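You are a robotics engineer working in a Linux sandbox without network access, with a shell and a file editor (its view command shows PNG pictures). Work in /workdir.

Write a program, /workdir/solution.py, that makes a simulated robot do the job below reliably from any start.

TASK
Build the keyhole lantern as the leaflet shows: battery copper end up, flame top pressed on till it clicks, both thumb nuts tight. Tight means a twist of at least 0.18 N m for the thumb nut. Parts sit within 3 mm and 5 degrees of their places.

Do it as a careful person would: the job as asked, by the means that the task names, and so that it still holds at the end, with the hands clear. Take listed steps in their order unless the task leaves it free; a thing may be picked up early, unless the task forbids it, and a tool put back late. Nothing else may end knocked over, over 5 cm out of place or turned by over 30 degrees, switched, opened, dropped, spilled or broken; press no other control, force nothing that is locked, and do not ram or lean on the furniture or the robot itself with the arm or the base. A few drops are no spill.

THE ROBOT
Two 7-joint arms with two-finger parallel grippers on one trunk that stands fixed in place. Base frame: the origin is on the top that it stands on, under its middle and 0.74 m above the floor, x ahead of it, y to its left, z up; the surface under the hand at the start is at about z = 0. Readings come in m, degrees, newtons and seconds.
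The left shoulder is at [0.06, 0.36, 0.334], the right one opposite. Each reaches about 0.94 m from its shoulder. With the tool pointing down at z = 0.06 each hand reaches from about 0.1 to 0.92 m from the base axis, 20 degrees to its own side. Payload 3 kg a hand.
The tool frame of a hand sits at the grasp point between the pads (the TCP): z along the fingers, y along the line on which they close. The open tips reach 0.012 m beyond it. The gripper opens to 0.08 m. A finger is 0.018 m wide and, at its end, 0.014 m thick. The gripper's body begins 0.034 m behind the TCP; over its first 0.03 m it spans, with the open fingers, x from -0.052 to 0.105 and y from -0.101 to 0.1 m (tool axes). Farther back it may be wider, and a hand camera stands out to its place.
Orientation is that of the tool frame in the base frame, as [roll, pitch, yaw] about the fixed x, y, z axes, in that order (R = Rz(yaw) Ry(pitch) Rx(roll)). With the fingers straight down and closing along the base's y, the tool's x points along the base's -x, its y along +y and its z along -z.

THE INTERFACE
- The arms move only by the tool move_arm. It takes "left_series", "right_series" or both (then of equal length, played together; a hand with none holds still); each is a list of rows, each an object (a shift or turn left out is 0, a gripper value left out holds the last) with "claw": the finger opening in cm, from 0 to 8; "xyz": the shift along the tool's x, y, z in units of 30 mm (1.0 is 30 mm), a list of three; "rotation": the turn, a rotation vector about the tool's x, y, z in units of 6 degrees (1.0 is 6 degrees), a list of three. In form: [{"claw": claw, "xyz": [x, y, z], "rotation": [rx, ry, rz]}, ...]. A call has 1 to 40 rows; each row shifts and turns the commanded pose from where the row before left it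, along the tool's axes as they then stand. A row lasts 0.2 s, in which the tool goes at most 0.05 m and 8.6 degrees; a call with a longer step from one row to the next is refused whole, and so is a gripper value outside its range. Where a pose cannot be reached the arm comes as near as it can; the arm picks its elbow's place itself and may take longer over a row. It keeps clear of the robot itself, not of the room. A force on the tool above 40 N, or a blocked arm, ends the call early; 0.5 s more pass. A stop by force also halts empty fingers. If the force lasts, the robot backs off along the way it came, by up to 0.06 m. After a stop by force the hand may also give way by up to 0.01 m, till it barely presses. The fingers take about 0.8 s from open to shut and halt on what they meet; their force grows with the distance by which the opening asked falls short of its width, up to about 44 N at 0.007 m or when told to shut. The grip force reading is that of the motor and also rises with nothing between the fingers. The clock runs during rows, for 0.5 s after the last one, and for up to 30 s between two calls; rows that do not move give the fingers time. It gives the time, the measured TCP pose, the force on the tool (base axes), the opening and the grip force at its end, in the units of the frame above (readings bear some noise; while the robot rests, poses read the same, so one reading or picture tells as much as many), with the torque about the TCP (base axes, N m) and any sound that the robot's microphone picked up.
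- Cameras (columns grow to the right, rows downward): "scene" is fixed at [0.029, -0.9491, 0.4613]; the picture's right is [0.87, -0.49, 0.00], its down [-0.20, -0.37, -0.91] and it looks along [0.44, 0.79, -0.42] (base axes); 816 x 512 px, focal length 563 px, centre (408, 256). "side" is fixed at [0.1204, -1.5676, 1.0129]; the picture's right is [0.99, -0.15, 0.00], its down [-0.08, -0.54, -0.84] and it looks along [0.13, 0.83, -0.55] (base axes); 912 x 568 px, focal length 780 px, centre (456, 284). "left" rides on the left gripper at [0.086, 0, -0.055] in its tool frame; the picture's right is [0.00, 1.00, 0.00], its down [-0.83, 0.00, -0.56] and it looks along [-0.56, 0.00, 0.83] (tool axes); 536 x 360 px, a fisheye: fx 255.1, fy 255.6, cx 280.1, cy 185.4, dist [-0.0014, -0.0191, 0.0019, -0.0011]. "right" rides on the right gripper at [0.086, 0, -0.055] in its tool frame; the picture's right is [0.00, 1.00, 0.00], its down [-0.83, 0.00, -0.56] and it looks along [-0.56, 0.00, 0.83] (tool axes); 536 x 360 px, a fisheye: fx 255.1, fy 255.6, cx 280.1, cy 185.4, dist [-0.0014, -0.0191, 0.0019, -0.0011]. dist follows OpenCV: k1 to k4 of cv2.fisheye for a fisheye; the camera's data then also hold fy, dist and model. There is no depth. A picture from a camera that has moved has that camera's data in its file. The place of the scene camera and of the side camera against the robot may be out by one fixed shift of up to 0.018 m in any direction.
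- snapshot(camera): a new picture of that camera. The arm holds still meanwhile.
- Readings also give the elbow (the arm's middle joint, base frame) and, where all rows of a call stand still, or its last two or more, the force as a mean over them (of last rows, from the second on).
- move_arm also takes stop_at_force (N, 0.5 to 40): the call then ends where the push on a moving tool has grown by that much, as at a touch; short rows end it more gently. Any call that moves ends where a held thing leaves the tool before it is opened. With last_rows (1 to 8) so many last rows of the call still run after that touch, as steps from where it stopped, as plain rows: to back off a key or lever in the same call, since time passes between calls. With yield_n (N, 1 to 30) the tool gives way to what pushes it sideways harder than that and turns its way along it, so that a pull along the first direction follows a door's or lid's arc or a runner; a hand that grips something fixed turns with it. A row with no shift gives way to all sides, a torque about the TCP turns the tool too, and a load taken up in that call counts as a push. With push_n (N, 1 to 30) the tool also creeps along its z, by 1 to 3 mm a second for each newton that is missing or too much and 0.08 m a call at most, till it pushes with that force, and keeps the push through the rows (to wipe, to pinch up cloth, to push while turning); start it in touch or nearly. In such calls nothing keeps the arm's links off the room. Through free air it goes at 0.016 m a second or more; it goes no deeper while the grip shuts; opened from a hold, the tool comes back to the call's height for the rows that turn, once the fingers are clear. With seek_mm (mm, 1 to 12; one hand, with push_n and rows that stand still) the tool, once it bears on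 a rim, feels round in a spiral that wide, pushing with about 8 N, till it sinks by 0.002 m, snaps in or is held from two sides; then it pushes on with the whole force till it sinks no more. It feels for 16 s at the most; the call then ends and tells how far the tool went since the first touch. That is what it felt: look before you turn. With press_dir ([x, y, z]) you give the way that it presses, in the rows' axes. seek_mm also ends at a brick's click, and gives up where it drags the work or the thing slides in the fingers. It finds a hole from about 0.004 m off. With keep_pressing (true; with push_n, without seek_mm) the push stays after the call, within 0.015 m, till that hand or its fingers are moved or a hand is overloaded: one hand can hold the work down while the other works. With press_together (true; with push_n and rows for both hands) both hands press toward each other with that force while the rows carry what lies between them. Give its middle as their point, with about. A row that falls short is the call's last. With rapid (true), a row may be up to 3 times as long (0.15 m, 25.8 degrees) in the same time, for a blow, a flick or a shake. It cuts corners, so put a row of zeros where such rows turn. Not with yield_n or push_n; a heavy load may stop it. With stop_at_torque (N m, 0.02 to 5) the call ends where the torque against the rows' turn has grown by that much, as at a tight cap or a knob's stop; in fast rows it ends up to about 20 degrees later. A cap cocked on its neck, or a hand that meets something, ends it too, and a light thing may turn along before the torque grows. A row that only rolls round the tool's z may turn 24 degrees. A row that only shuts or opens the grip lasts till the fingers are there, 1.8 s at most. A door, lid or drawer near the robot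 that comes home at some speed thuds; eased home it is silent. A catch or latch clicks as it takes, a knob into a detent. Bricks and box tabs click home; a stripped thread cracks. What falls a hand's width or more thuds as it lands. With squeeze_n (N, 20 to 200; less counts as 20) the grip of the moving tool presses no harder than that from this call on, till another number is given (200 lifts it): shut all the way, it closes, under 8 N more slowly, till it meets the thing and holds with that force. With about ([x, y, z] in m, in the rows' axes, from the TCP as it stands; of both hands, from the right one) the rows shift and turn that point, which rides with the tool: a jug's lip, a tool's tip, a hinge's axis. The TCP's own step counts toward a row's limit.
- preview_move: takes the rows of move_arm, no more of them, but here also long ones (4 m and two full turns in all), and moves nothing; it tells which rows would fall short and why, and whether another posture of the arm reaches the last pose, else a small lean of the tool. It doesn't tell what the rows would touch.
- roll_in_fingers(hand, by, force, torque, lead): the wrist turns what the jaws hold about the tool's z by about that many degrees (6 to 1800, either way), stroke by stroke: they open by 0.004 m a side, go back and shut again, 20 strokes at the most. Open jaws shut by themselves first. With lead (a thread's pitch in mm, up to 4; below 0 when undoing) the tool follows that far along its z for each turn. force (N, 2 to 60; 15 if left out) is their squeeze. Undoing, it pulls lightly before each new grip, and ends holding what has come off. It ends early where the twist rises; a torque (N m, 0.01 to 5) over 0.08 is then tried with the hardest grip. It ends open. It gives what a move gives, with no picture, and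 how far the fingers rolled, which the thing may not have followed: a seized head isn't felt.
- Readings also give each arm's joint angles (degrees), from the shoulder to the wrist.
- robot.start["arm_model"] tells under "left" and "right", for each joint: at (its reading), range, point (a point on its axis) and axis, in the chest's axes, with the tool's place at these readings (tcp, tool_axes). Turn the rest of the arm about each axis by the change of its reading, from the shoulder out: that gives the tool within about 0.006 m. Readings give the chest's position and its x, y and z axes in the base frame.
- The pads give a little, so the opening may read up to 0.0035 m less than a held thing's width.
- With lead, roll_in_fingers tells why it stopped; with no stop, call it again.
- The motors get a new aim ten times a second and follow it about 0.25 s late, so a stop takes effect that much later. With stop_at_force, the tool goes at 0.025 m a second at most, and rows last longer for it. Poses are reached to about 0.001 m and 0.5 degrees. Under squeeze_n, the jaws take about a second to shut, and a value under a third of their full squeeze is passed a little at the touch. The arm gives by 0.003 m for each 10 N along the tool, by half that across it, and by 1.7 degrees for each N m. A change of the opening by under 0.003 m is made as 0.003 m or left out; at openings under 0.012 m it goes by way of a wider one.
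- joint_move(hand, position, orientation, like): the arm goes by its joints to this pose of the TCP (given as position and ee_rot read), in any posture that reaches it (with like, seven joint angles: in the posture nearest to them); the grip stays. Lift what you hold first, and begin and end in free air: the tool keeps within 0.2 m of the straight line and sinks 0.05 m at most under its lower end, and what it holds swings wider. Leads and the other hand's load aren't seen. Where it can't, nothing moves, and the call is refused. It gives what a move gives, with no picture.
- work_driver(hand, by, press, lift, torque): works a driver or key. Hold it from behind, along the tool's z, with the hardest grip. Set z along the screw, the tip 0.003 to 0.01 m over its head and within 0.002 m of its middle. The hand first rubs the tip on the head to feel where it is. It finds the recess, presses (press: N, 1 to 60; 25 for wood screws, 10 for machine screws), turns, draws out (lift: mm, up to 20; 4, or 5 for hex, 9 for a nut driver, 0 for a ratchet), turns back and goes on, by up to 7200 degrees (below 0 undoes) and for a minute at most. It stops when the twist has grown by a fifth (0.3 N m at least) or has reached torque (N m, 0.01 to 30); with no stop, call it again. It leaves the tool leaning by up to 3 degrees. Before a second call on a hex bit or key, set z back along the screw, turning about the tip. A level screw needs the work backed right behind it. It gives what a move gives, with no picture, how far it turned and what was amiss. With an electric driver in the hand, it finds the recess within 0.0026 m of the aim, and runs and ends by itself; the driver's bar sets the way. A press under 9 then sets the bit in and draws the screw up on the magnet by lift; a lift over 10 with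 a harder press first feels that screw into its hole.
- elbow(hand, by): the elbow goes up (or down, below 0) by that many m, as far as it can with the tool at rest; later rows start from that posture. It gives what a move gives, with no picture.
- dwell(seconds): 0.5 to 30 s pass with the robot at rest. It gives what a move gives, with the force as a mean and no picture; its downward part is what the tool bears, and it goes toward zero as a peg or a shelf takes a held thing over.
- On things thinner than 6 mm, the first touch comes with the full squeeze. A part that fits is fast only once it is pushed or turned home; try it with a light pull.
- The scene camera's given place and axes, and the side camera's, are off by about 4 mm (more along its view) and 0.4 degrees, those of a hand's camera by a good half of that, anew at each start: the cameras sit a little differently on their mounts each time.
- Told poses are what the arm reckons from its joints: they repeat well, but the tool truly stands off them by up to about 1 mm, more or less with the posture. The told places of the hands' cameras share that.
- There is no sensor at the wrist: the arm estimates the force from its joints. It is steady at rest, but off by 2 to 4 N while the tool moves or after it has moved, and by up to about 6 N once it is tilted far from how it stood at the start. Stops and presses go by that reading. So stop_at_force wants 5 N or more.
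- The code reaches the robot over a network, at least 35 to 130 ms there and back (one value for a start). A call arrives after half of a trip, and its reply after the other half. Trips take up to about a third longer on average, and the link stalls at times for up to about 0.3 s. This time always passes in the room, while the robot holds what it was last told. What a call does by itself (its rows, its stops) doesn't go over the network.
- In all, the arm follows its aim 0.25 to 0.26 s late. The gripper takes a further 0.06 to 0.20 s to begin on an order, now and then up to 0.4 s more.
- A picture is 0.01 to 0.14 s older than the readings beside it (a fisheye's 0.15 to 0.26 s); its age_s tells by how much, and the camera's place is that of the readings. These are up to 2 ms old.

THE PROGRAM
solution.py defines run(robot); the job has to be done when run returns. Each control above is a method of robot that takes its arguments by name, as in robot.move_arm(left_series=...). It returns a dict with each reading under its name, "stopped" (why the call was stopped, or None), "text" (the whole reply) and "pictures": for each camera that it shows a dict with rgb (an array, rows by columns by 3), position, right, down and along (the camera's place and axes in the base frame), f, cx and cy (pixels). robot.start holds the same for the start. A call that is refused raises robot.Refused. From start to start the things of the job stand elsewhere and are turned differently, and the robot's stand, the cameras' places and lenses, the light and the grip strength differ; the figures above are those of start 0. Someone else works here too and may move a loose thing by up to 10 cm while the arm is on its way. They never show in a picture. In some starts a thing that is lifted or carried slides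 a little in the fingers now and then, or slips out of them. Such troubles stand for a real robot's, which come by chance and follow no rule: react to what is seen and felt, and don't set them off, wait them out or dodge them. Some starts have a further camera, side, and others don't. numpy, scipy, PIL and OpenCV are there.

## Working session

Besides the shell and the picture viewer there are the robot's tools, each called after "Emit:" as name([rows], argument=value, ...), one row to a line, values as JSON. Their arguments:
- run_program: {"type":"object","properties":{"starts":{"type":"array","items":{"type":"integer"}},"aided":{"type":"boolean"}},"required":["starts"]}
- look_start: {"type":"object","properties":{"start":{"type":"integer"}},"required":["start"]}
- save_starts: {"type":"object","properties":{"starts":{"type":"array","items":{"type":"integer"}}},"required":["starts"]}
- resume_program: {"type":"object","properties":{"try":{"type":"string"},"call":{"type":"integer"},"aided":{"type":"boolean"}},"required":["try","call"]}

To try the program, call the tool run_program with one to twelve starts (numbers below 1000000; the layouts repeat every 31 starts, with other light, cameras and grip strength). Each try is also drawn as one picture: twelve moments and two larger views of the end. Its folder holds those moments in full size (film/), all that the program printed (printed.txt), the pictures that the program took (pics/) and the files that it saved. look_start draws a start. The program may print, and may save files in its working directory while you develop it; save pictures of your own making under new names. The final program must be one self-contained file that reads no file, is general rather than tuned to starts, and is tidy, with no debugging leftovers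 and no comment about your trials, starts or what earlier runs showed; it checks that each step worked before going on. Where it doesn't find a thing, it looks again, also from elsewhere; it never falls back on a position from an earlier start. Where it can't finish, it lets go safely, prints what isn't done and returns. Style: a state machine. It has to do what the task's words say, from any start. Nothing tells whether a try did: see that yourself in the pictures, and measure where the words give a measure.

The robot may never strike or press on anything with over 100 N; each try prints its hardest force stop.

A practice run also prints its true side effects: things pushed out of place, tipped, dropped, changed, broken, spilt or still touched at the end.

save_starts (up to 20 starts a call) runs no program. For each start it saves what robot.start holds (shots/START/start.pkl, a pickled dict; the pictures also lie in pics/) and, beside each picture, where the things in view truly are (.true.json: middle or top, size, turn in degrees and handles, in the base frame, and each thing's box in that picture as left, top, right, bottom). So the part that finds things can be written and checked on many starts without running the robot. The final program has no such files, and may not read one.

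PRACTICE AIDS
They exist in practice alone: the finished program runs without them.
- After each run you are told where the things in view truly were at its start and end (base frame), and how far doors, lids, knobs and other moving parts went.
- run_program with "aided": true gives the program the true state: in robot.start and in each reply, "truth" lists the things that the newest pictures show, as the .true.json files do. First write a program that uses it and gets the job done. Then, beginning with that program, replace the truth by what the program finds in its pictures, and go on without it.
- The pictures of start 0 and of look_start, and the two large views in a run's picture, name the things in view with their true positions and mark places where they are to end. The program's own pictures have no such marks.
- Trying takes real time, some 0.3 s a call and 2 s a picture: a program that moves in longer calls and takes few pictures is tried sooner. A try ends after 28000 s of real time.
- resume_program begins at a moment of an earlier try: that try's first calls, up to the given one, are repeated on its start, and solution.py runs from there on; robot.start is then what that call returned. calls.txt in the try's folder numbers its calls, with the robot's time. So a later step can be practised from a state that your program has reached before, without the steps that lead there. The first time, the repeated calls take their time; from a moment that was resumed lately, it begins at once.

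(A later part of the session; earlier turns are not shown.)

```bash
cd /workdir && cat src/38_world.py
```

```text
# ---------------------------------------------------------------- what stands where

RESTING = spread((5, 5, 0.3), (0.05, 0.05, 3))
LEANING = spread((2, 2, 1), (1.5, 1.5, 2))
PROPPED = spread(5, 5)
SNUG = 2.5 * MM     # how near its seat a part has to be seen
LEAFLET = Shape(box((-2, 60), 425, (0, 306)))


def resting(thing, freedom=RESTING):
    """The thing's pose as an unknown that is free along the bench's axes, however the thing lies."""
    return Unknown(thing, 'pose', freedom, pose(rotation=thing.pose[:3, :3].T))


def leanings(where):
    return [where @ turn(axis, angle) for axis in 'xy' for angle in (-6, -4, -2, 2, 4, 6)]


def shiftings(where):
    return [shift(x * MM, y * MM) @ where for x, y in itertools.product((-3, 0, 3), repeat=2)]


def merit(thing, views, scene):
    """How well the views bear the thing out: from about 0.4 up it is there, under 0.3 it is not."""
    return edge_support(thing, views, scene) * np.clip(colour_support(thing, views, scene) / 0.65, 0.5, 1.0)


def evidence(thing, views, scene):
    """How many more of the thing's edge points the views bear out than chance would."""
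    return sum(len(Trace(thing, view, scene, 2)) for view in views) * max(edge_support(thing, views, scene) - 0.3, 0)


class World:
    """What the robot believes to stand on the bench."""

    SURE, PLAIN, CERTAIN = 0.4, 0.55, 0.68

    def __init__(self):
        self.stand = Thing(stand_shape(), np.eye(4))
        self.bench = self.base = None
        self.loose = []
        self.built = {}
        self.tried = set()      # the steps whose parts have been brought to their seats
        self.hunches = {}       # for each kind, the finds that need a closer look

    @property
    def lantern(self):
        return [self.base, *self.built.values()] if self.base else []

    @property
    def things(self):
        return [self.stand, *self.lantern, *self.loose]

    @property
    def walls(self):
        """The wall and the leaflet; until they are seen, the nearest that they could be."""
        poses = [self.bench.pose] if self.bench else [turn('z', yaw) @ shift(0.48) for yaw in (-16, 16)]
        return [Thing(shape, where @ tilt) for where in poses
                for shape, tilt in ((BENCH.shape, np.eye(4)), (LEAFLET, turn('y', 29)))]

    def missing(self, kind):
        return kind.count - sum(thing.kind is kind for thing in self.things)

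    def inset(self, where):
        """How far the pose is inside the bench's edges."""
        x, y, _ = transform(inverse(self.bench.pose), where[:3, 3])
        return min(x + 0.62, 0.19 - x, 0.64 - abs(y))

    def is_free(self, thing):
        """Whether it takes up no room that is known to be taken."""
        cores = transform(thing.pose, thing.shape.core)
        return all(np.mean(other.gap(cores) < (-4 * MM if other is self.base else 0)) < 0.25 for other in self.things[1:] + self.walls)

    def is_racked(self, where):
        return any(rack.gap(where[:3, 3]) < -4 * MM for rack in self.loose if rack.kind is RACK)

    def is_movable(self, thing):
        """Whether it is a part that may be put aside."""
        return bool(thing.kind.holds) and not self.is_racked(thing.pose)

    def is_over_base(self, thing):
        return bool(np.any(np.all(np.abs(transform(inverse(self.base.pose), thing.points())[:, :2]) < (0.085, 0.06), axis=1)))

    @property
    def tops(self):
        """The things with flat tops, each with the height of its top."""
        return {thing: thing.pose[2, 3] + thing.kind.top * MM for thing in self.things[1:] if thing.kind.top}

    def ground(self, place):
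        """The height of what lies under the place: the bench, or a flat thing on it."""
        return max((top for thing, top in self.tops.items() if thing.gap([*place[:2], top - MM]) < 0), default=0.0)

    def candidates(self, kind, stances, overhead, heights=(0.0,)):
        """The likeliest poses for a thing of the kind, in any of the stances and on ground of any of the heights."""
        def allowed(where):
            borne = model.propped or abs(self.ground(kind.middle(where)) - height) < MM
            return borne and self.inset(where) > 0 and self.is_free(replace(model, pose=where))

        for height, stance in itertools.product(heights, stances):
            model = Thing(kind.shape, raised(kind.lying(stance), height), kind)
            yaws = kind.yaws(stance, min(12.0, 0.5 / np.ptp(model.points()[:, :2], axis=0).max()))
            yield from overhead.places(model, yaws, 2 if height and not model.propped else 4, allowed)

    def best_of(self, kind, poses, views, freedom=RESTING):
        """The thing that the views bear out best, fitted from each of the poses, and its merit."""
        found = []
        for where in poses:
            thing = Thing(kind.shape, where, kind)
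            fit([thing], views, self.things, [resting(thing, freedom)], (8, 6, 4, 3, 2) if freedom is PROPPED else (4, 3, 2))
            if self.is_free(thing):
                found.append((thing, merit(thing, views, self.things)))
        return max(found, key=lambda pair: pair[1], default=(None, 0.0))

    def refit(self, thing, views):
        """Fits a loose thing where it was seen before, or else leaning or shifted a little, and gives its merit."""
        self.loose = [other for other in self.loose if other is not thing]
        before, freedom = thing.pose, LEANING if thing.propped else spread((3, 3, 0.7), (0.05, 0.05, 2))
        fit([thing], views, self.things, [resting(thing, freedom)], (8, 4, 2))
        score = merit(thing, views, self.things)
        for poses, freedom in ((shiftings(before), RESTING), (leanings(before), LEANING)):
            if score < self.PLAIN:
                other, better = self.best_of(thing.kind, poses, views, freedom)
                dbg('   leaning', round(score, 2), round(better, 2), other and show(other.pose))
                if better > max(score + 0.15, self.SURE):
                    thing.pose, score = other.pose, better
        self.loose.append(thing)
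        return score

    def rivals(self, thing):
        """The poses that the thing's may have been mistaken for."""
        kind, place = thing.kind, thing.kind.middle(thing.pose)
        if thing.propped or kind in (POST, PANEL) and not thing.fallen:
            middle = shift(*kind.middle(np.eye(4)))
            return [thing.pose @ middle @ stance @ inverse(middle) for stance in kind.tipped([0, 180][:1 + thing.fallen])[1:]]
        spot = shift(*place[:2], self.ground(place)) @ turn('z', heading(thing.pose[:3, 2]))
        return [spot @ turn('z', yaw) @ kind.lying(stance)
                for stance in kind.stances for yaw in kind.yaws(stance, 180 if kind.symmetry else 20)]

    def examine(self, thing, views):
        """Like refit, for close views, which may also show that the thing lies in another stance."""
        score, before = self.refit(thing, views), raised(thing.pose, 1.0)
        scene = [other for other in self.things if other is not thing]
        end_on = abs(unit(views[-1].pose[:3, 3] - thing.kind.middle(thing.pose)) @ thing.pose[:3, 2]) > 0.9
        bar = (1.03 if thing.kind.symmetry else 2 if end_on else 1.15) * evidence(thing, views, scene)
        while np.linalg.norm(thing.kind.middle(thing.pose) - thing.kind.middle(before)) > 3 * MM:
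            before = thing.pose
            for other in [replace(thing, pose=where) for where in self.rivals(thing)]:
                fit([other], views, scene, [resting(other, spread((5, 5, 0.3), (0.05, 0.05, 10)))], (8, 4, 2))
                if evidence(other, views, scene) > bar and merit(other, views, scene) > self.SURE:
                    dbg('   stance', round(bar), round(evidence(other, views, scene)), show(other.pose))
                    thing.pose, bar, score = other.pose, evidence(other, views, scene), merit(other, views, scene)
        return score

    def free_slots(self, kind):
        slots = [rack.pose @ slot for rack in self.loose if rack.kind is RACK for owner, slot in RACK_SLOTS if owner is kind]
        return [slot for slot in slots if self.is_free(Thing(kind.shape, slot))]

    def search(self, kind, overhead, step):
        """Looks for one more thing of the kind: in the rack, at the step's seat, standing, lying or propped on something."""
        def outdone(thing):
            return any(evidence(other, views, self.things) > evidence(thing, views, self.things) for other, score in found
                       if score > self.SURE and np.linalg.norm(kind.middle(other.pose) - kind.middle(thing.pose)) < 0.01)

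        views = overhead.views
        slots = [where for slot in self.free_slots(kind) for where in (slot, *leanings(slot))]
        if step in self.tried and step.kind is kind:
            slots += [raised(self.seat(step), up * MM) for up in np.arange(0, step.depth + 4, 3)]
        upright, *fallen = kind.stances
        tops = self.tops.values() if kind.holds else ()
        slants = [kind.tipped([angle])[0] for angle in range(8, 121, 8) if kind.holds and kind.symmetry]
        stages = ((slots, RESTING, self.CERTAIN),
                  (self.candidates(kind, [upright], overhead), RESTING, self.CERTAIN),
                  (self.candidates(kind, [upright], overhead, tops), RESTING, self.CERTAIN if kind.count < 4 else self.SURE),
                  (self.candidates(kind, fallen, overhead), RESTING, self.PLAIN),
                  (self.candidates(kind, fallen, overhead, tops), RESTING, self.PLAIN),
                  (self.candidates(kind, slants, overhead, (0.0, 24 * MM)), PROPPED, 0))
        found = [(None, self.SURE)]
        for poses, freedom, enough in stages:
            finds = [self.best_of(kind, [where], views, freedom) for where in poses]
            found = sorted(found + [pair for pair in finds if pair[0] and not outdone(pair[0])], key=lambda pair: -pair[1])
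            best, score = found[0]
            dbg('search', kind.name, round(score, 2), best and show(best.pose))
            if score > enough:
                break
        if kind.leans and (score < self.PLAIN and not (best and kind.symmetry) or best.fallen):
            hunches = []
            for thing, score in found:
                if thing and score > 0.2 and all(distance(thing.pose, other.pose) > 0.03 for other in hunches):
                    hunches.append(thing)
            self.hunches.setdefault(kind, []).extend(hunches[:4])
        return best

    def find_fixtures(self, overhead):
        """Finds the bench by its leaflet, and the base on it; they also show how the cameras are mounted."""
        views = overhead.views
        poses = overhead.places(Thing(BENCH.shape, np.eye(4)), np.arange(-30, 30, 0.75), 3, lambda where: where[0, 3] > 0.3)
        benches = [Thing(BENCH.shape, where, BENCH) for where in poses]
        for bench in benches:
            fit([bench], views, [], [resting(bench)], (8, 4, 2))
        self.bench = max(benches, key=lambda bench: edge_support(bench, views, []), default=None)
        if self.bench:
            self.base, _ = self.best_of(BASE, self.candidates(BASE, [np.eye(4)], overhead), views)
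        if self.base:
            self.adjust(views)
            dbg('fixtures', show(self.bench.pose), edge_support(self.bench, views, []), show(self.base.pose), merit(self.base, views, []))
        if not self.base or min(edge_support(self.bench, views, []), merit(self.base, views, [])) < 0.3:
            self.bench = self.base = None

    def find_rack(self, overhead):
        """Finds the rack along with the posts and panels in it, which hide much of it."""
        def stocked(where):
            rack = Thing(RACK.shape, where, RACK)
            parts = [Thing(kind.shape, where @ slot, kind) for kind, slot in RACK_SLOTS if self.missing(kind)]
            fit([rack], views, self.things + parts, [resting(rack)], (4, 3, 2))
            for part in parts:
                part.pose = rack.pose @ inverse(where) @ part.pose
            scores = [merit(thing, views, self.things + [rack, *parts]) for thing in (rack, *parts)]
            dbg('rack', show(rack.pose), np.round(scores, 2))
            return sorted(zip(scores, (rack, *parts)), key=lambda pair: -pair[0])

        views = overhead.views
        likeliest = itertools.islice(self.candidates(RACK, [np.eye(4)], overhead), 2)
        poses = [twin for where in likeliest for twin in RACK.twins(where)]
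        for score, thing in max(map(stocked, poses), key=lambda pairs: sum(score for score, _ in pairs), default=[]):
            if score > 0.25 and self.missing(thing.kind):
                self.loose.append(thing)

    def adjust(self, views):
        """Fits the things and the cameras' mounts to all the views at once."""
        things = [self.bench, *self.things[1:]]
        free = [self.bench, *self.loose] if self.built else things
        unknowns = [Unknown(camera, 'mount', MOUNTING) for camera in {view.camera for view in views}]
        unknowns += [resting(thing, spread((3, 3, 0.1), (0.03, 0.03, 2))) for thing in free]
        fit(things, views, self.things, unknowns, (3, 2, 2), fingers=True)

    def take_stock(self, views, step):
        """Keeps the things that the views bear out, and looks for the others."""
        overhead, self.hunches = Overhead(views), {}
        if not self.base:
            self.find_fixtures(overhead)
        if not self.base:
            return
        merits = {thing: self.refit(thing, views) for thing in list(self.loose)}
        dbg('merits', [(thing.kind.name, round(score, 2)) for thing, score in merits.items()])
        self.loose = [thing for thing in self.loose if merits[thing] > self.PLAIN]
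        if self.missing(RACK):
            self.find_rack(overhead)
        for kind in LOOSE_KINDS:
            while self.missing(kind) and (thing := self.search(kind, overhead, step)):
                self.loose.append(thing)
        for thing, score in merits.items():
            if score > 0.25 and self.missing(thing.kind) and self.is_free(thing):
                self.loose.append(thing)
        self.adjust(views)

    def sits(self, part, step):
        """Whether the part is where the step wants it."""
        seats = step.kind.twins(self.seat(step))
        return part.kind is step.kind and distance(part.pose, seats[0]) < SNUG and any(
            lean(part.pose) < 3 and angle_between(part.pose, seat) < 8 for seat in seats)

    def seat(self, step):
        """Where the step's part belongs, following the parts that take it as they truly stand."""
        seat = self.base.pose @ step.seat
        if not step.guides:
            return seat
        points = np.array([[transform(where, [0, 0, (step.place[2] + step.depth - guide.place[2]) * MM])
                            for where in (self.base.pose @ guide.seat, self.built[guide].pose)] for guide in step.guides])
        meant, found = points[:, 0], points[:, 1]
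        skew = wrap(heading(found[-1] - found[0]) - heading(meant[-1] - meant[0]))
        return shift(*(found - meant).mean(axis=0)[:2]) @ seat @ turn('z', skew)
```

```bash
cd /workdir && cat src/70_builder.py | head -290
```

```text
# ---------------------------------------------------------------- the job

# The camera's x and y, and the hand's yaw and pitch, for a survey; and how they change when a part is not found.
LOOKOUTS = ((0.27, 0.50, 20, -30), (0.20, 0.52, 70, -25), (0.40, 0.28, -50, -30), (0.20, 0.14, -20, -30), (0.42, 0.04, -110, -30))
SIDESTEPS = ((0, 0, 0), (0.05, -0.06, 35), (-0.03, 0.06, -35))

# Millimetres along and across the pads at which a fit is tried again: a honeycomb, the likeliest places first.
FEELERS = sorted(((1.3 * (i + j / 2), 1.13 * j) for i in range(-2, 3) for j in range(-2, 3)),
                 key=lambda place: np.hypot(place[0], 1.3 * place[1]))[:15]

PATIENCE = 36       # how many plans and setbacks a step may have
PITCH = 1.0         # millimetres that a nut goes down in one turn
TIGHT = 0.2         # N m; a little over what the leaflet asks for
NUT_SQUEEZE = 32    # N; the pads slip on the nut before its thread can come to harm
BRINK = 3 * MM      # how far above its fit a part gets its last look


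class State(Enum):
    WITHDRAW = auto()
    SURVEY = auto()
    INSPECT = auto()
    CHOOSE = auto()
    APPROACH = auto()
    GRASP = auto()
    CARRY = auto()
    ALIGN = auto()
    INSERT = auto()
    RETRY = auto()
    PRESS = auto()
    ENGAGE = auto()
    TUG = auto()
    REVISIT = auto()
    SCREW = auto()
    TIGHTEN = auto()
    RELEASE = auto()
    SETTLE = auto()
    TAMP = auto()
    CHECK = auto()
    RECOVER = auto()
    FINISH = auto()
    END = auto()


class Builder:
    """The state machine: each state is the method of its name, and returns the next state."""

    def __init__(self, robot):
        self.link = Link(robot)
        self.arms = [Arm(self.link, side) for side in ('left', 'right')]
        self.world = World()
        self.planner = Planner(self.world, self.arms)
        self.steps = leaflet_steps()
        self.state = State.WITHDRAW
        self.plan = None
        self.visit = None       # the way down that the working hand is on
        self.views = []
        self.offset = np.eye(4)     # how the hand stands against the lantern, compared with its readings
        self.fastened = set()       # the steps whose parts have clicked or are tight
        self.attempts = Counter()
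        self.vain_surveys = 0       # since a part was last taken up

    @property
    def step(self):
        """The first step whose part is not in its place; after these, a nut that is yet to be tightened."""
        slack = min(filter(self.is_slack, reversed(self.steps)), key=self.attempts.__getitem__, default=None)
        return next((step for step in self.steps if step not in self.world.built), slack)

    def run(self):
        while self.state is not State.END:
            dbg(self.state.name, self.plan.part.kind.name if self.plan else '')
            try:
                self.state = getattr(self, self.state.name.lower())()
            except Trouble as trouble:
                dbg('TROUBLE', trouble)
                print(f'{self.state.name.lower()}: {trouble}')
                self.attempts[self.step] += 1
                self.state = State.RECOVER if self.attempts[self.step] < PATIENCE + 4 else State.END
        undone = [step.name for step in self.steps if step not in self.world.built or self.is_slack(step)]
        print('Not done: ' + ', '.join(undone) if undone else 'The lantern is built.')

    def is_slack(self, step):
        return step.kind in (FLAME, NUT) and step not in self.fastened

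    # ------------------------------------------------------------ moving about

    def room(self, arm):
        other = next(other for other in self.arms if other is not arm)
        return Room(self.world, arm, other, other.joints)

    def travel(self, arm, target, posture, load=NO_LOAD):
        legs = self.room(arm).route(arm.joints, posture, np.vstack([hand_shape(round(arm.opening, 2)).hull, load]))
        for leg in legs[:-1]:
            arm.swing(arm.chain.tools(leg)[0], leg)
        arm.swing(target, posture)

    def arrive(self, arm, visit, load=NO_LOAD):
        """Goes to the visit's gate, and tells whether the arm can go on from there."""
        self.park(other for other in self.arms if other is not arm)
        with suppress(Refusal):
            self.travel(arm, visit.gate, visit.posture, load)
            if arm.can_play(visit.stages[1:]):
                self.visit = visit
                return True
        dbg('   barred')
        arm.barred.append(visit.tool)
        return False

    def leave(self):
        """Takes the working hand back up through the gate that it came by."""
        if self.visit:
            arm, knee, gate = self.plan.arm, self.visit.knee, self.visit.gate
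            arm.move(raised(arm.aim, max(knee[2, 3] - arm.aim[2, 3], 0)), raised(gate, max(CRUISE + 0.02 - gate[2, 3], 0)))
            self.visit = None

    def park(self, arms):
        for arm in arms:
            if distance(arm.tool, arm.berth) > 0.01:
                self.travel(arm, arm.berth, arm.berth_posture)

    # ------------------------------------------------------------ looking

    def withdraw(self):
        """Draws both hands up and away from the wall, which they may start close to."""
        for arm in self.arms:
            inward = (arm.chain.shoulder - arm.aim[:3, 3])[:2]
            back = unit(inward) * np.clip(np.linalg.norm(inward) - 0.36, 0.0, 0.3)
            arm.move(shift(*back / 3, 0.38 - arm.aim[2, 3]) @ arm.aim, shift(*back, 0.42 - arm.aim[2, 3]) @ arm.aim)
        return State.SURVEY

    def survey(self):
        views, lookouts = [], np.add(LOOKOUTS, [*SIDESTEPS[self.vain_surveys % len(SIDESTEPS)], 0])
        for arm in self.arms:
            self.park(other for other in self.arms if other is not arm)
            tools = np.array([shift(x, y * arm.outward, 0.41) @ hand_down(yaw * arm.outward, pitch) @ inverse(LENS)
                              for x, y, yaw, pitch in lookouts])
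            postures, reached = arm.chain.postures(tools)
            usable = reached & (self.room(arm).wide_gaps(postures, tools, hand_shape(OPEN).hull) > 0.03)
            dbg('lookouts', usable)
            own = []
            arm.grip(OPEN)
            for tool, posture in zip(tools[usable], postures[usable]):
                self.travel(arm, tool, posture)
                own.append(arm.look())
            if not self.world.base:
                arm.camera.align(own)
                arm.camera.balance(own)
            views += own
        self.world.take_stock(views, self.step)
        self.vain_surveys += 1
        dbg('stock', [(thing.kind.name, show(thing.pose)) for thing in self.world.things[1:]])
        dbg('mounts', [tw(arm.camera.mount) for arm in self.arms])
        return State.CHOOSE

    def inspect(self):
        """Takes a close look at a place where the survey had only an inkling of the step's part."""
        world, step = self.world, self.step
        part = world.hunches[step.kind].pop(0)
        wanted = part in world.loose or world.missing(part.kind) and world.is_free(part)
        plan = self.plan = self.planner.inspection(part, step) if wanted else None
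        if plan and self.arrive(plan.arm, plan.place):
            plan.arm.move(plan.place.knee, plan.place.tool, opening=OPEN)
            score = world.examine(part, [plan.arm.look()])
            dbg('   inspected', round(score, 2), show(part.pose), truth_of(part))
            if score < World.SURE:
                world.loose.remove(part)
            self.leave()
        return State.CHOOSE

    # ------------------------------------------------------------ taking a part up

    def choose(self):
        step, world = self.step, self.world
        if step is None or self.attempts[step] >= PATIENCE:
            return State.FINISH
        for part in world.loose:
            if world.sits(part, step) and not self.is_slack(step):
                world.loose.remove(part)
                world.built[step] = part
                return State.CHOOSE
        if world.hunches.get(step.kind):
            return State.INSPECT
        self.attempts[step] += step not in world.built
        self.plan = self.planner.next_plan(step) if world.base else None
        if self.plan is None:
            for arm in self.arms:
                arm.barred.clear()
            raise Trouble(f'no way found to bring the {step.name}')
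        dbg('plan', self.plan.goal.name, self.plan.arm.side, show((self.plan.pick or self.plan.place).tool), round(self.plan.cost, 1))
        return State.REVISIT if step in world.built else State.APPROACH

    def approach(self):
        plan, arm, part = self.plan, self.plan.arm, self.plan.part
        expected = part.pose = plan.pick.tool @ inverse(plan.reach)
        arm.grip(plan.opening(6))
        if not self.arrive(arm, plan.pick):
            return State.CHOOSE
        arm.move(plan.pick.knee, drawn_up(plan.pick.tool, 0.05))
        self.views = [arm.look()]
        self.locate(self.world.examine)
        if angle_between(expected, part.pose) < 12:
            return State.GRASP
        self.leave()
        return State.CHOOSE

    def locate(self, fitting):
        part = self.plan.part
        dbg('   expected', show(before := part.pose))
        score = fitting(part, self.views)
        dbg('   located', tw(inverse(before) @ part.pose), round(score, 2), truth_of(part))
        if score < 0.25:
            raise Trouble(f'the {part.kind.name} is not where it was')

    def grasp(self):
        plan, arm, part = self.plan, self.plan.arm, self.plan.part
        arm.move(drawn_up(part.pose @ plan.reach, 0.045))
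        for height in (8 * MM, 0.0):
            if arm.feel(drawn_up(part.pose @ plan.reach, height)) and distance(arm.tool, part.pose @ plan.reach) > 2 * MM:
                arm.barred.append(plan.pick.tool)
                raise Trouble(f'the hand met something on its way to the {part.kind.name}')
            if height:
                self.views.append(arm.look())
                self.locate(self.world.refit)
        arm.grip(0)
        dbg('   width', arm.opening, arm.reading('finger_force'), arm.reading('ft_force'))
        if not self.holding():
            raise Trouble(f'the fingers did not close on the {part.kind.name}')
        miss = twist_between(np.eye(4), inverse(arm.tool) @ part.pose @ plan.reach)
        plan.grip = nudged(np.eye(4), miss * [1, 0, 1, 0, 1, 0]) @ plan.grip
        if self.world.is_racked(part.pose) and lean(part.pose) > 2:
            # Drawn out aslant, it would jam in its slot and lift the rack.
            part.pose = shift(*part.pose[:3, 3]) @ turn('z', heading(part.pose[:3, 0]))
            arm.feel(part.pose @ inverse(plan.grip), 15)
        plan.origin, self.vain_surveys = part.pose, 0
        self.world.loose.remove(part)
        dbg('   gripped', np.round(miss * [1000, 1000, 1000, 57, 57, 57], 2), probe(self))
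        self.leave()
        return State.CARRY

    # ------------------------------------------------------------ bringing it to its seat

    def carry(self):
        plan, arm = self.plan, self.plan.arm
        plan.place = placing(self.room(arm), plan)
        dbg('   place', show(plan.place.tool), round(plan.place.cost, 1))
        if plan.place.cost > LIMIT:
            raise Trouble(f'no way to put the {plan.part.kind.name} down')
        if not self.arrive(arm, plan.place, transform(plan.grip, plan.part.kind.shape.hull)):
            return State.CARRY
        self.offset = np.eye(4)
        self.world.tried.add(plan.goal)
        return State.ALIGN

    def tool_at(self, height, yaw=0.0):
        """The tool pose that holds the part this high above its seat, and turned by the yaw."""
        plan = self.plan
        seat = self.world.seat(plan.goal) if plan.goal in self.steps else plan.seat
        twin = min(plan.goal.poses(seat), key=lambda twin: angle_between(twin, plan.place.tool @ plan.grip))
        return inverse(self.offset) @ raised(twin, height) @ turn('z', yaw) @ inverse(plan.grip)

    def holding(self):
        """Whether the fingers are shut on something as wide as the part."""
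        arm, (least, most) = self.plan.arm, self.plan.widths
        return arm.reading('finger_force') > 8 and least - 3.5 < arm.opening / MM < most + 1.5

    def sight(self):
        """Measures how the part lies in the fingers and where the hand stands against the lantern."""
        plan, arm, part, world = self.plan, self.plan.arm, self.plan.part, self.world
        view = arm.look()
        if not self.holding():
            raise Trouble(f'the {part.kind.name} has slipped out of the fingers')
        if plan.misses:
            plan.grip = creep(part.shape, plan.grip, [self.views[-1], view], world.things) @ plan.grip
            dbg('   crept', tw(creep(part.shape, plan.grip, [self.views[-1], view], world.things))[::2])
        plan.grip, self.views = seen_grip(part.shape, plan.grip, view, world.things), [view]
        part.pose = view.tool @ plan.grip
        dbg('   sighted', truth_of(part))
        if plan.goal.depth:
            self.register(view, [*world.things, part], [world.built[guide] for guide in plan.goal.guides])

    def register(self, view, scene, loose):
        """Finds the hand's offset from the things in view; the loose ones may have moved within their play."""
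        play = spread((0.4, 0.4, 0.2), (0.2, 0.2, 0.5))
        unknowns = [Unknown(view, 'drift', spread(1.0, 0.1)), *(resting(thing, play) for thing in loose)]
        told = view.pose
        fit(self.world.lantern if self.plan.goal in self.steps else self.world.loose, [view], scene, unknowns, (4, 3, 2))
        self.offset = view.pose @ inverse(told)
        dbg('   drift', np.round((self.offset @ view.tool - view.tool)[:3, 3] * 1000, 2), tw(view.drift)[3:], [np.round(u.twist * [1000, 1000, 1000, 57, 57, 57], 1) for u in unknowns[1:]])
```

```bash
cd /workdir && cat src/70_builder.py | tail -n +291
```

```text
    def align(self):
        plan, arm, goal = self.plan, self.plan.arm, self.plan.goal
        depth = goal.depth * MM
        arm.move(plan.place.knee, self.tool_at(depth + goal.hover * MM) @ shift(-goal.aside * MM))
        self.sight()
        arm.move(self.tool_at(depth + goal.hover * MM))
        if not depth:
            return State.INSERT
        met = arm.feel(self.tool_at(depth + 3 * BRINK))
        if not met and not goal.aside:
            self.sight()
        if met or arm.feel(self.tool_at(depth + BRINK)):
            raise Trouble(f'the {plan.part.kind.name} met something above its seat')
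        return State.ENGAGE if goal.twist else State.INSERT

    def height_left(self):
        return self.plan.arm.tool[2, 3] - self.tool_at(0.0)[2, 3]

    def insert(self):
        arm, goal = self.plan.arm, self.plan.goal
        self.link.sounds = ''
        short = goal.short(self.tool_at(0.0))
        arm.feel(self.tool_at(short or -2 * MM), 8, 2 * MM if goal.depth < 30 else 4 * MM)
        dbg('   inserted', self.plan.misses, round(self.height_left() * 1000, 1), round(short * 1000, 1), tw(inverse(self.tool_at(0.0)) @ arm.tool), probe(self))
        if self.height_left() > short + goal.slack * MM:
            return State.RETRY
        return State.PRESS if goal.kind is FLAME and goal in self.steps else State.RELEASE

    def retry(self):
        """Lifts a part that has missed its fit, sights it anew and tries a little to one side."""
        plan, arm, depth = self.plan, self.plan.arm, self.plan.goal.depth * MM
        if plan.misses == len(FEELERS):
            raise Trouble(f'the {plan.goal.name} does not go in')
        aside = pad_frame(arm.tool)[:2, :2] @ FEELERS[plan.misses] * MM
        plan.misses += 1
        arm.move(raised(arm.aim, depth + 4 * BRINK - self.height_left()), self.tool_at(depth + 4 * BRINK))
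        self.sight()
        self.offset = self.offset @ shift(*aside)
        arm.feel(self.tool_at(depth + BRINK))
        return State.ENGAGE if plan.goal.twist else State.INSERT

    def press(self):
        arm = self.plan.arm
        for push in (24, 30, 30):
            arm.play([arm.aim] * 10, push_n=push, press_dir=(arm.aim[:3, :3].T @ -UP).tolist())
            dbg('   pressed', push, round(self.height_left() * 1000, 1), arm.reading('ft_force'), self.link.sounds)
            arm.aim = arm.tool
            if 'snap' in self.link.sounds or 'click' in self.link.sounds:
                self.fastened.add(self.plan.goal)
                return State.RELEASE
        raise Trouble('the flame top does not click')

    def engage(self):
        """Sets the nut on the tip of its rod and starts it."""
        plan, arm, goal = self.plan, self.plan.arm, self.plan.goal
        height = (goal.depth - 1.2) * MM
        arm.feel(self.tool_at(height), 12, 0.7 * MM)
        dbg('   set on', round(self.height_left() * 1000, 2), arm.reading('ft_force'), probe(self))
        if self.height_left() > (goal.depth + goal.slack) * MM:
            return State.RETRY
        plan.threaded = True
        arm.move(*(self.tool_at(height, yaw) for yaw in np.linspace(0, -goal.twist, 9)[1:]))
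        return State.TUG

    def tug(self):
        """Tries the nut with a light pull before letting go: if it has caught the thread, it does not rise on its rod."""
        plan, arm, goal = self.plan, self.plan.arm, self.plan.goal
        rest = raised(arm.aim, MM)
        arm.move(self.tool_at((goal.depth + 3.5) * MM, -goal.twist))
        self.sight()
        dbg('   tugged', round(self.height_left() * 1000, 2), round((arm.tool - arm.aim)[2, 3] * 1000, 2), arm.reading('ft_force'))
        if self.height_left() > (goal.depth + 2.2) * MM:
            plan.threaded = False
            return State.RETRY
        arm.move(rest)
        arm.grip(plan.opening(2.5))
        self.register(arm.look(), [*self.world.things, plan.part], [])
        plan.grip, plan.misses, plan.thread = NUT.plain_grip, 0, goal.depth
        return State.SCREW

    def revisit(self):
        """Brings the empty hand down round a nut that is on its rod."""
        plan, arm = self.plan, self.plan.arm
        if not self.arrive(arm, plan.place):
            return State.CHOOSE
        self.offset = np.eye(4)
        arm.move(plan.place.knee, self.tool_at(0.035), opening=plan.opening(4))
        self.register(arm.look(), self.world.things, [])
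        if arm.feel(self.tool_at(plan.goal.short(self.tool_at(0.0)))):
            raise Trouble(f'the hand met something on its way to the {plan.goal.name}')
        plan.thread = PITCH
        return State.SCREW

    def surround(self, roll):
        """Puts the open fingers round the nut on its rod, rolled by so many degrees."""
        plan, arm = self.plan, self.plan.arm
        target = self.tool_at(max((plan.thread - 1) * MM, plan.goal.short(self.tool_at(0.0))), -roll)
        if distance(arm.tool, target) > 0.8 * MM or angle_between(arm.tool, target) > 2:
            arm.aim = arm.tool
            arm.move(target, opening=plan.opening(2.5))

    def screw(self):
        """Runs the nut down its rod, in strokes short enough to keep off the handle.

        Till the other nut is on, it stays a turn short of the handle, or it would lever the roof up.
        After that it gets a turn to spare, in which the pads slip.
        """
        plan, arm, goal, built = self.plan, self.plan.arm, self.plan.goal, self.world.built
        alone = any(step not in built for step in self.steps if step is not goal)
        stroke = 2 * goal.twist
        while plan.thread > PITCH * (1.1 if alone else -0.9):
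            self.surround(-goal.twist)
            arm.roll(stroke, 0, squeeze_n=NUT_SQUEEZE)
            dbg('   stroke', round(plan.thread, 2), arm.reading('ft_torque'), arm.reading('ft_force'), arm.reading('finger_force'), tw(inverse(arm.aim) @ arm.tool)[5])
            if not self.holding():
                built.pop(goal, None)
                raise Trouble(f'the {goal.name} has left its rod')
            built[goal], plan.part.pose = plan.part, self.world.seat(goal)
            arm.roll(-stroke, plan.opening(2.5), squeeze_n=200)
            dbg('   back', arm.reading('ft_torque'), tw(inverse(arm.aim) @ arm.tool)[5])
            plan.thread -= PITCH * stroke / 360
        return State.RELEASE if alone else State.TIGHTEN

    def tighten(self):
        """Tries the nut with the twist that it has to bear. If it gives, it gets another turn."""
        plan, arm = self.plan, self.plan.arm
        self.surround(-25)
        if arm.wrench(50, NUT_SQUEEZE, TIGHT, PITCH):
            dbg('   tight', plan.misses, probe(self))
            self.fastened.add(plan.goal)
            return State.RELEASE
        if plan.misses == 3:
            arm.barred.append(plan.place.tool)
            raise Trouble(f'the {plan.goal.name} does not get tight')
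        plan.thread, plan.misses = 0.0, plan.misses + 1
        return State.SCREW

    def release(self):
        plan, arm = self.plan, self.plan.arm
        plan.seat = self.offset @ self.tool_at(0.0) @ plan.grip
        eased = raised(arm.aim, max((arm.tool - arm.aim)[2, 3], 0))
        arm.play([eased], plan.opening(4), squeeze_n=200)
        if plan.goal in self.steps:
            arm.move(raised(arm.aim, 0.045))
            return State.CHECK
        arm.move(*glide(arm.aim, arm.aim @ shift(z=-0.03), 6 * MM), raised(arm.aim @ shift(z=-0.03), 0.02))
        return State.SETTLE

    def settle(self):
        """Sees how a part that was left on the bench has come to rest."""
        plan, part = self.plan, self.plan.part
        part.pose, self.views = plan.seat, [plan.arm.look()]
        self.locate(self.world.examine)
        self.leave()
        return State.SURVEY if plan.returning else State.CHOOSE

    def seen_pose(self):
        """Where the part that was let go is seen, at its seat or near it; None if it is not there."""
        plan, kind, view, world = self.plan, self.plan.part.kind, self.plan.arm.look(), copy(self.world)
        world.built = {step: part for step, part in world.built.items() if part is not plan.part}
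        plan.part.pose = plan.seat
        self.register(view, [*world.things, plan.part], [])
        part, score = world.best_of(kind, [plan.seat], [view], spread(1, (0.4, 0.4, 1)))
        if score < World.PLAIN:
            poses = [raised(where, up * MM) for up in range(0, 33, 4) for where in [plan.seat, *leanings(plan.seat)[::5]]]
            other, better = world.best_of(kind, poses, [view], LEANING)
            dbg('   else', round(score, 2), round(better, 2), other and tw(inverse(plan.seat) @ other.pose))
            if better > max(score + 0.15, World.SURE):
                part, score = other, better
        if part and abs((part.pose - plan.seat)[2, 3]) < 1.5 * MM:
            part = world.best_of(kind, [plan.seat], [view], spread((1, 1, 0.03), (0.2, 0.2, 1)))[0] or part
        dbg('   checked', part and tw(inverse(plan.seat) @ part.pose), round(score, 2), part and truth_of(part))
        return part.pose if score > 0.25 else None

    def check(self):
        """Sees that the part sits in its seat. If it stands too high, it gets tamped or screwed down once more."""
        plan, goal, world, where = self.plan, self.plan.goal, self.world, self.seen_pose()
        if where is None:
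            raise Trouble(f'the {plan.part.kind.name} is not seen where it was put')
        plan.part.pose = where
        aside, above = np.linalg.norm((where - plan.seat)[:2, 3]), (where - plan.seat)[2, 3]
        if max(aside, above) < SNUG:
            world.built[goal] = plan.part
        elif aside < SNUG and not plan.mended and (goal.twist or plan.part.shape.crown):
            plan.mended, plan.thread = True, min(above / MM, goal.depth)
            return State.SCREW if goal.twist else State.TAMP
        elif goal in world.built:
            self.fastened.discard(goal)
            raise Trouble(f'the {goal.name} has not gone down its rod')
        else:
            world.loose.append(plan.part)
            raise Trouble(f'the {goal.name} does not sit in its place')
        self.leave()
        return State.CHOOSE

    def tamp(self):
        """Pushes the part home with shut fingers, a little to the inside so as to keep off the rods."""
        plan, arm, part = self.plan, self.plan.arm, self.plan.part
        top = transform(inverse(self.offset) @ plan.seat, UP * part.shape.crown)
        inward = 0.1 * (self.world.base.pose[:3, 3] - top)[:2]
        tool = shift(*inward) @ shift(*top) @ hand_down(heading(-arm.aim[:3, 0])) @ shift(z=-12 * MM)
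        lookout = arm.aim
        arm.move(raised(tool, 0.04))
        arm.grip(0)
        arm.feel(raised(tool, -6 * MM), 18, 2 * MM)
        dbg('   tamped', arm.opening, round((arm.tool - tool)[2, 3] * 1000, 1))
        arm.move(raised(tool, 0.04), lookout)
        arm.grip(plan.opening(4))
        return State.CHECK

    def recover(self):
        """Gets the hand clear. A part that it still holds goes back to where it came from."""
        plan = self.plan
        if plan and plan.origin is not None and not plan.threaded and self.holding():
            if not plan.returning:
                kind, plan.seat, plan.misses, plan.returning = plan.part.kind, plan.origin, 0, True
                racked = self.world.is_racked(plan.origin)
                plan.goal = Step(kind.name, kind, None, RACK_DEPTH * racked, slack=6 if racked else 15)
                self.leave()
                return State.CARRY
            plan.arm.feel(raised(plan.arm.aim, -tip_height(plan.arm.aim)))
        if plan:
            plan.arm.grip(max(plan.arm.opening, plan.opening(4)), squeeze_n=200)
            self.leave()
        self.plan = None
        hopeful = self.attempts[self.step] < PATIENCE and self.vain_surveys < 2 * len(SIDESTEPS)
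        return State.SURVEY if hopeful else State.FINISH

    def finish(self):
        self.park(self.arms)
        return State.END


def run(robot):
    Builder(robot).run()
```

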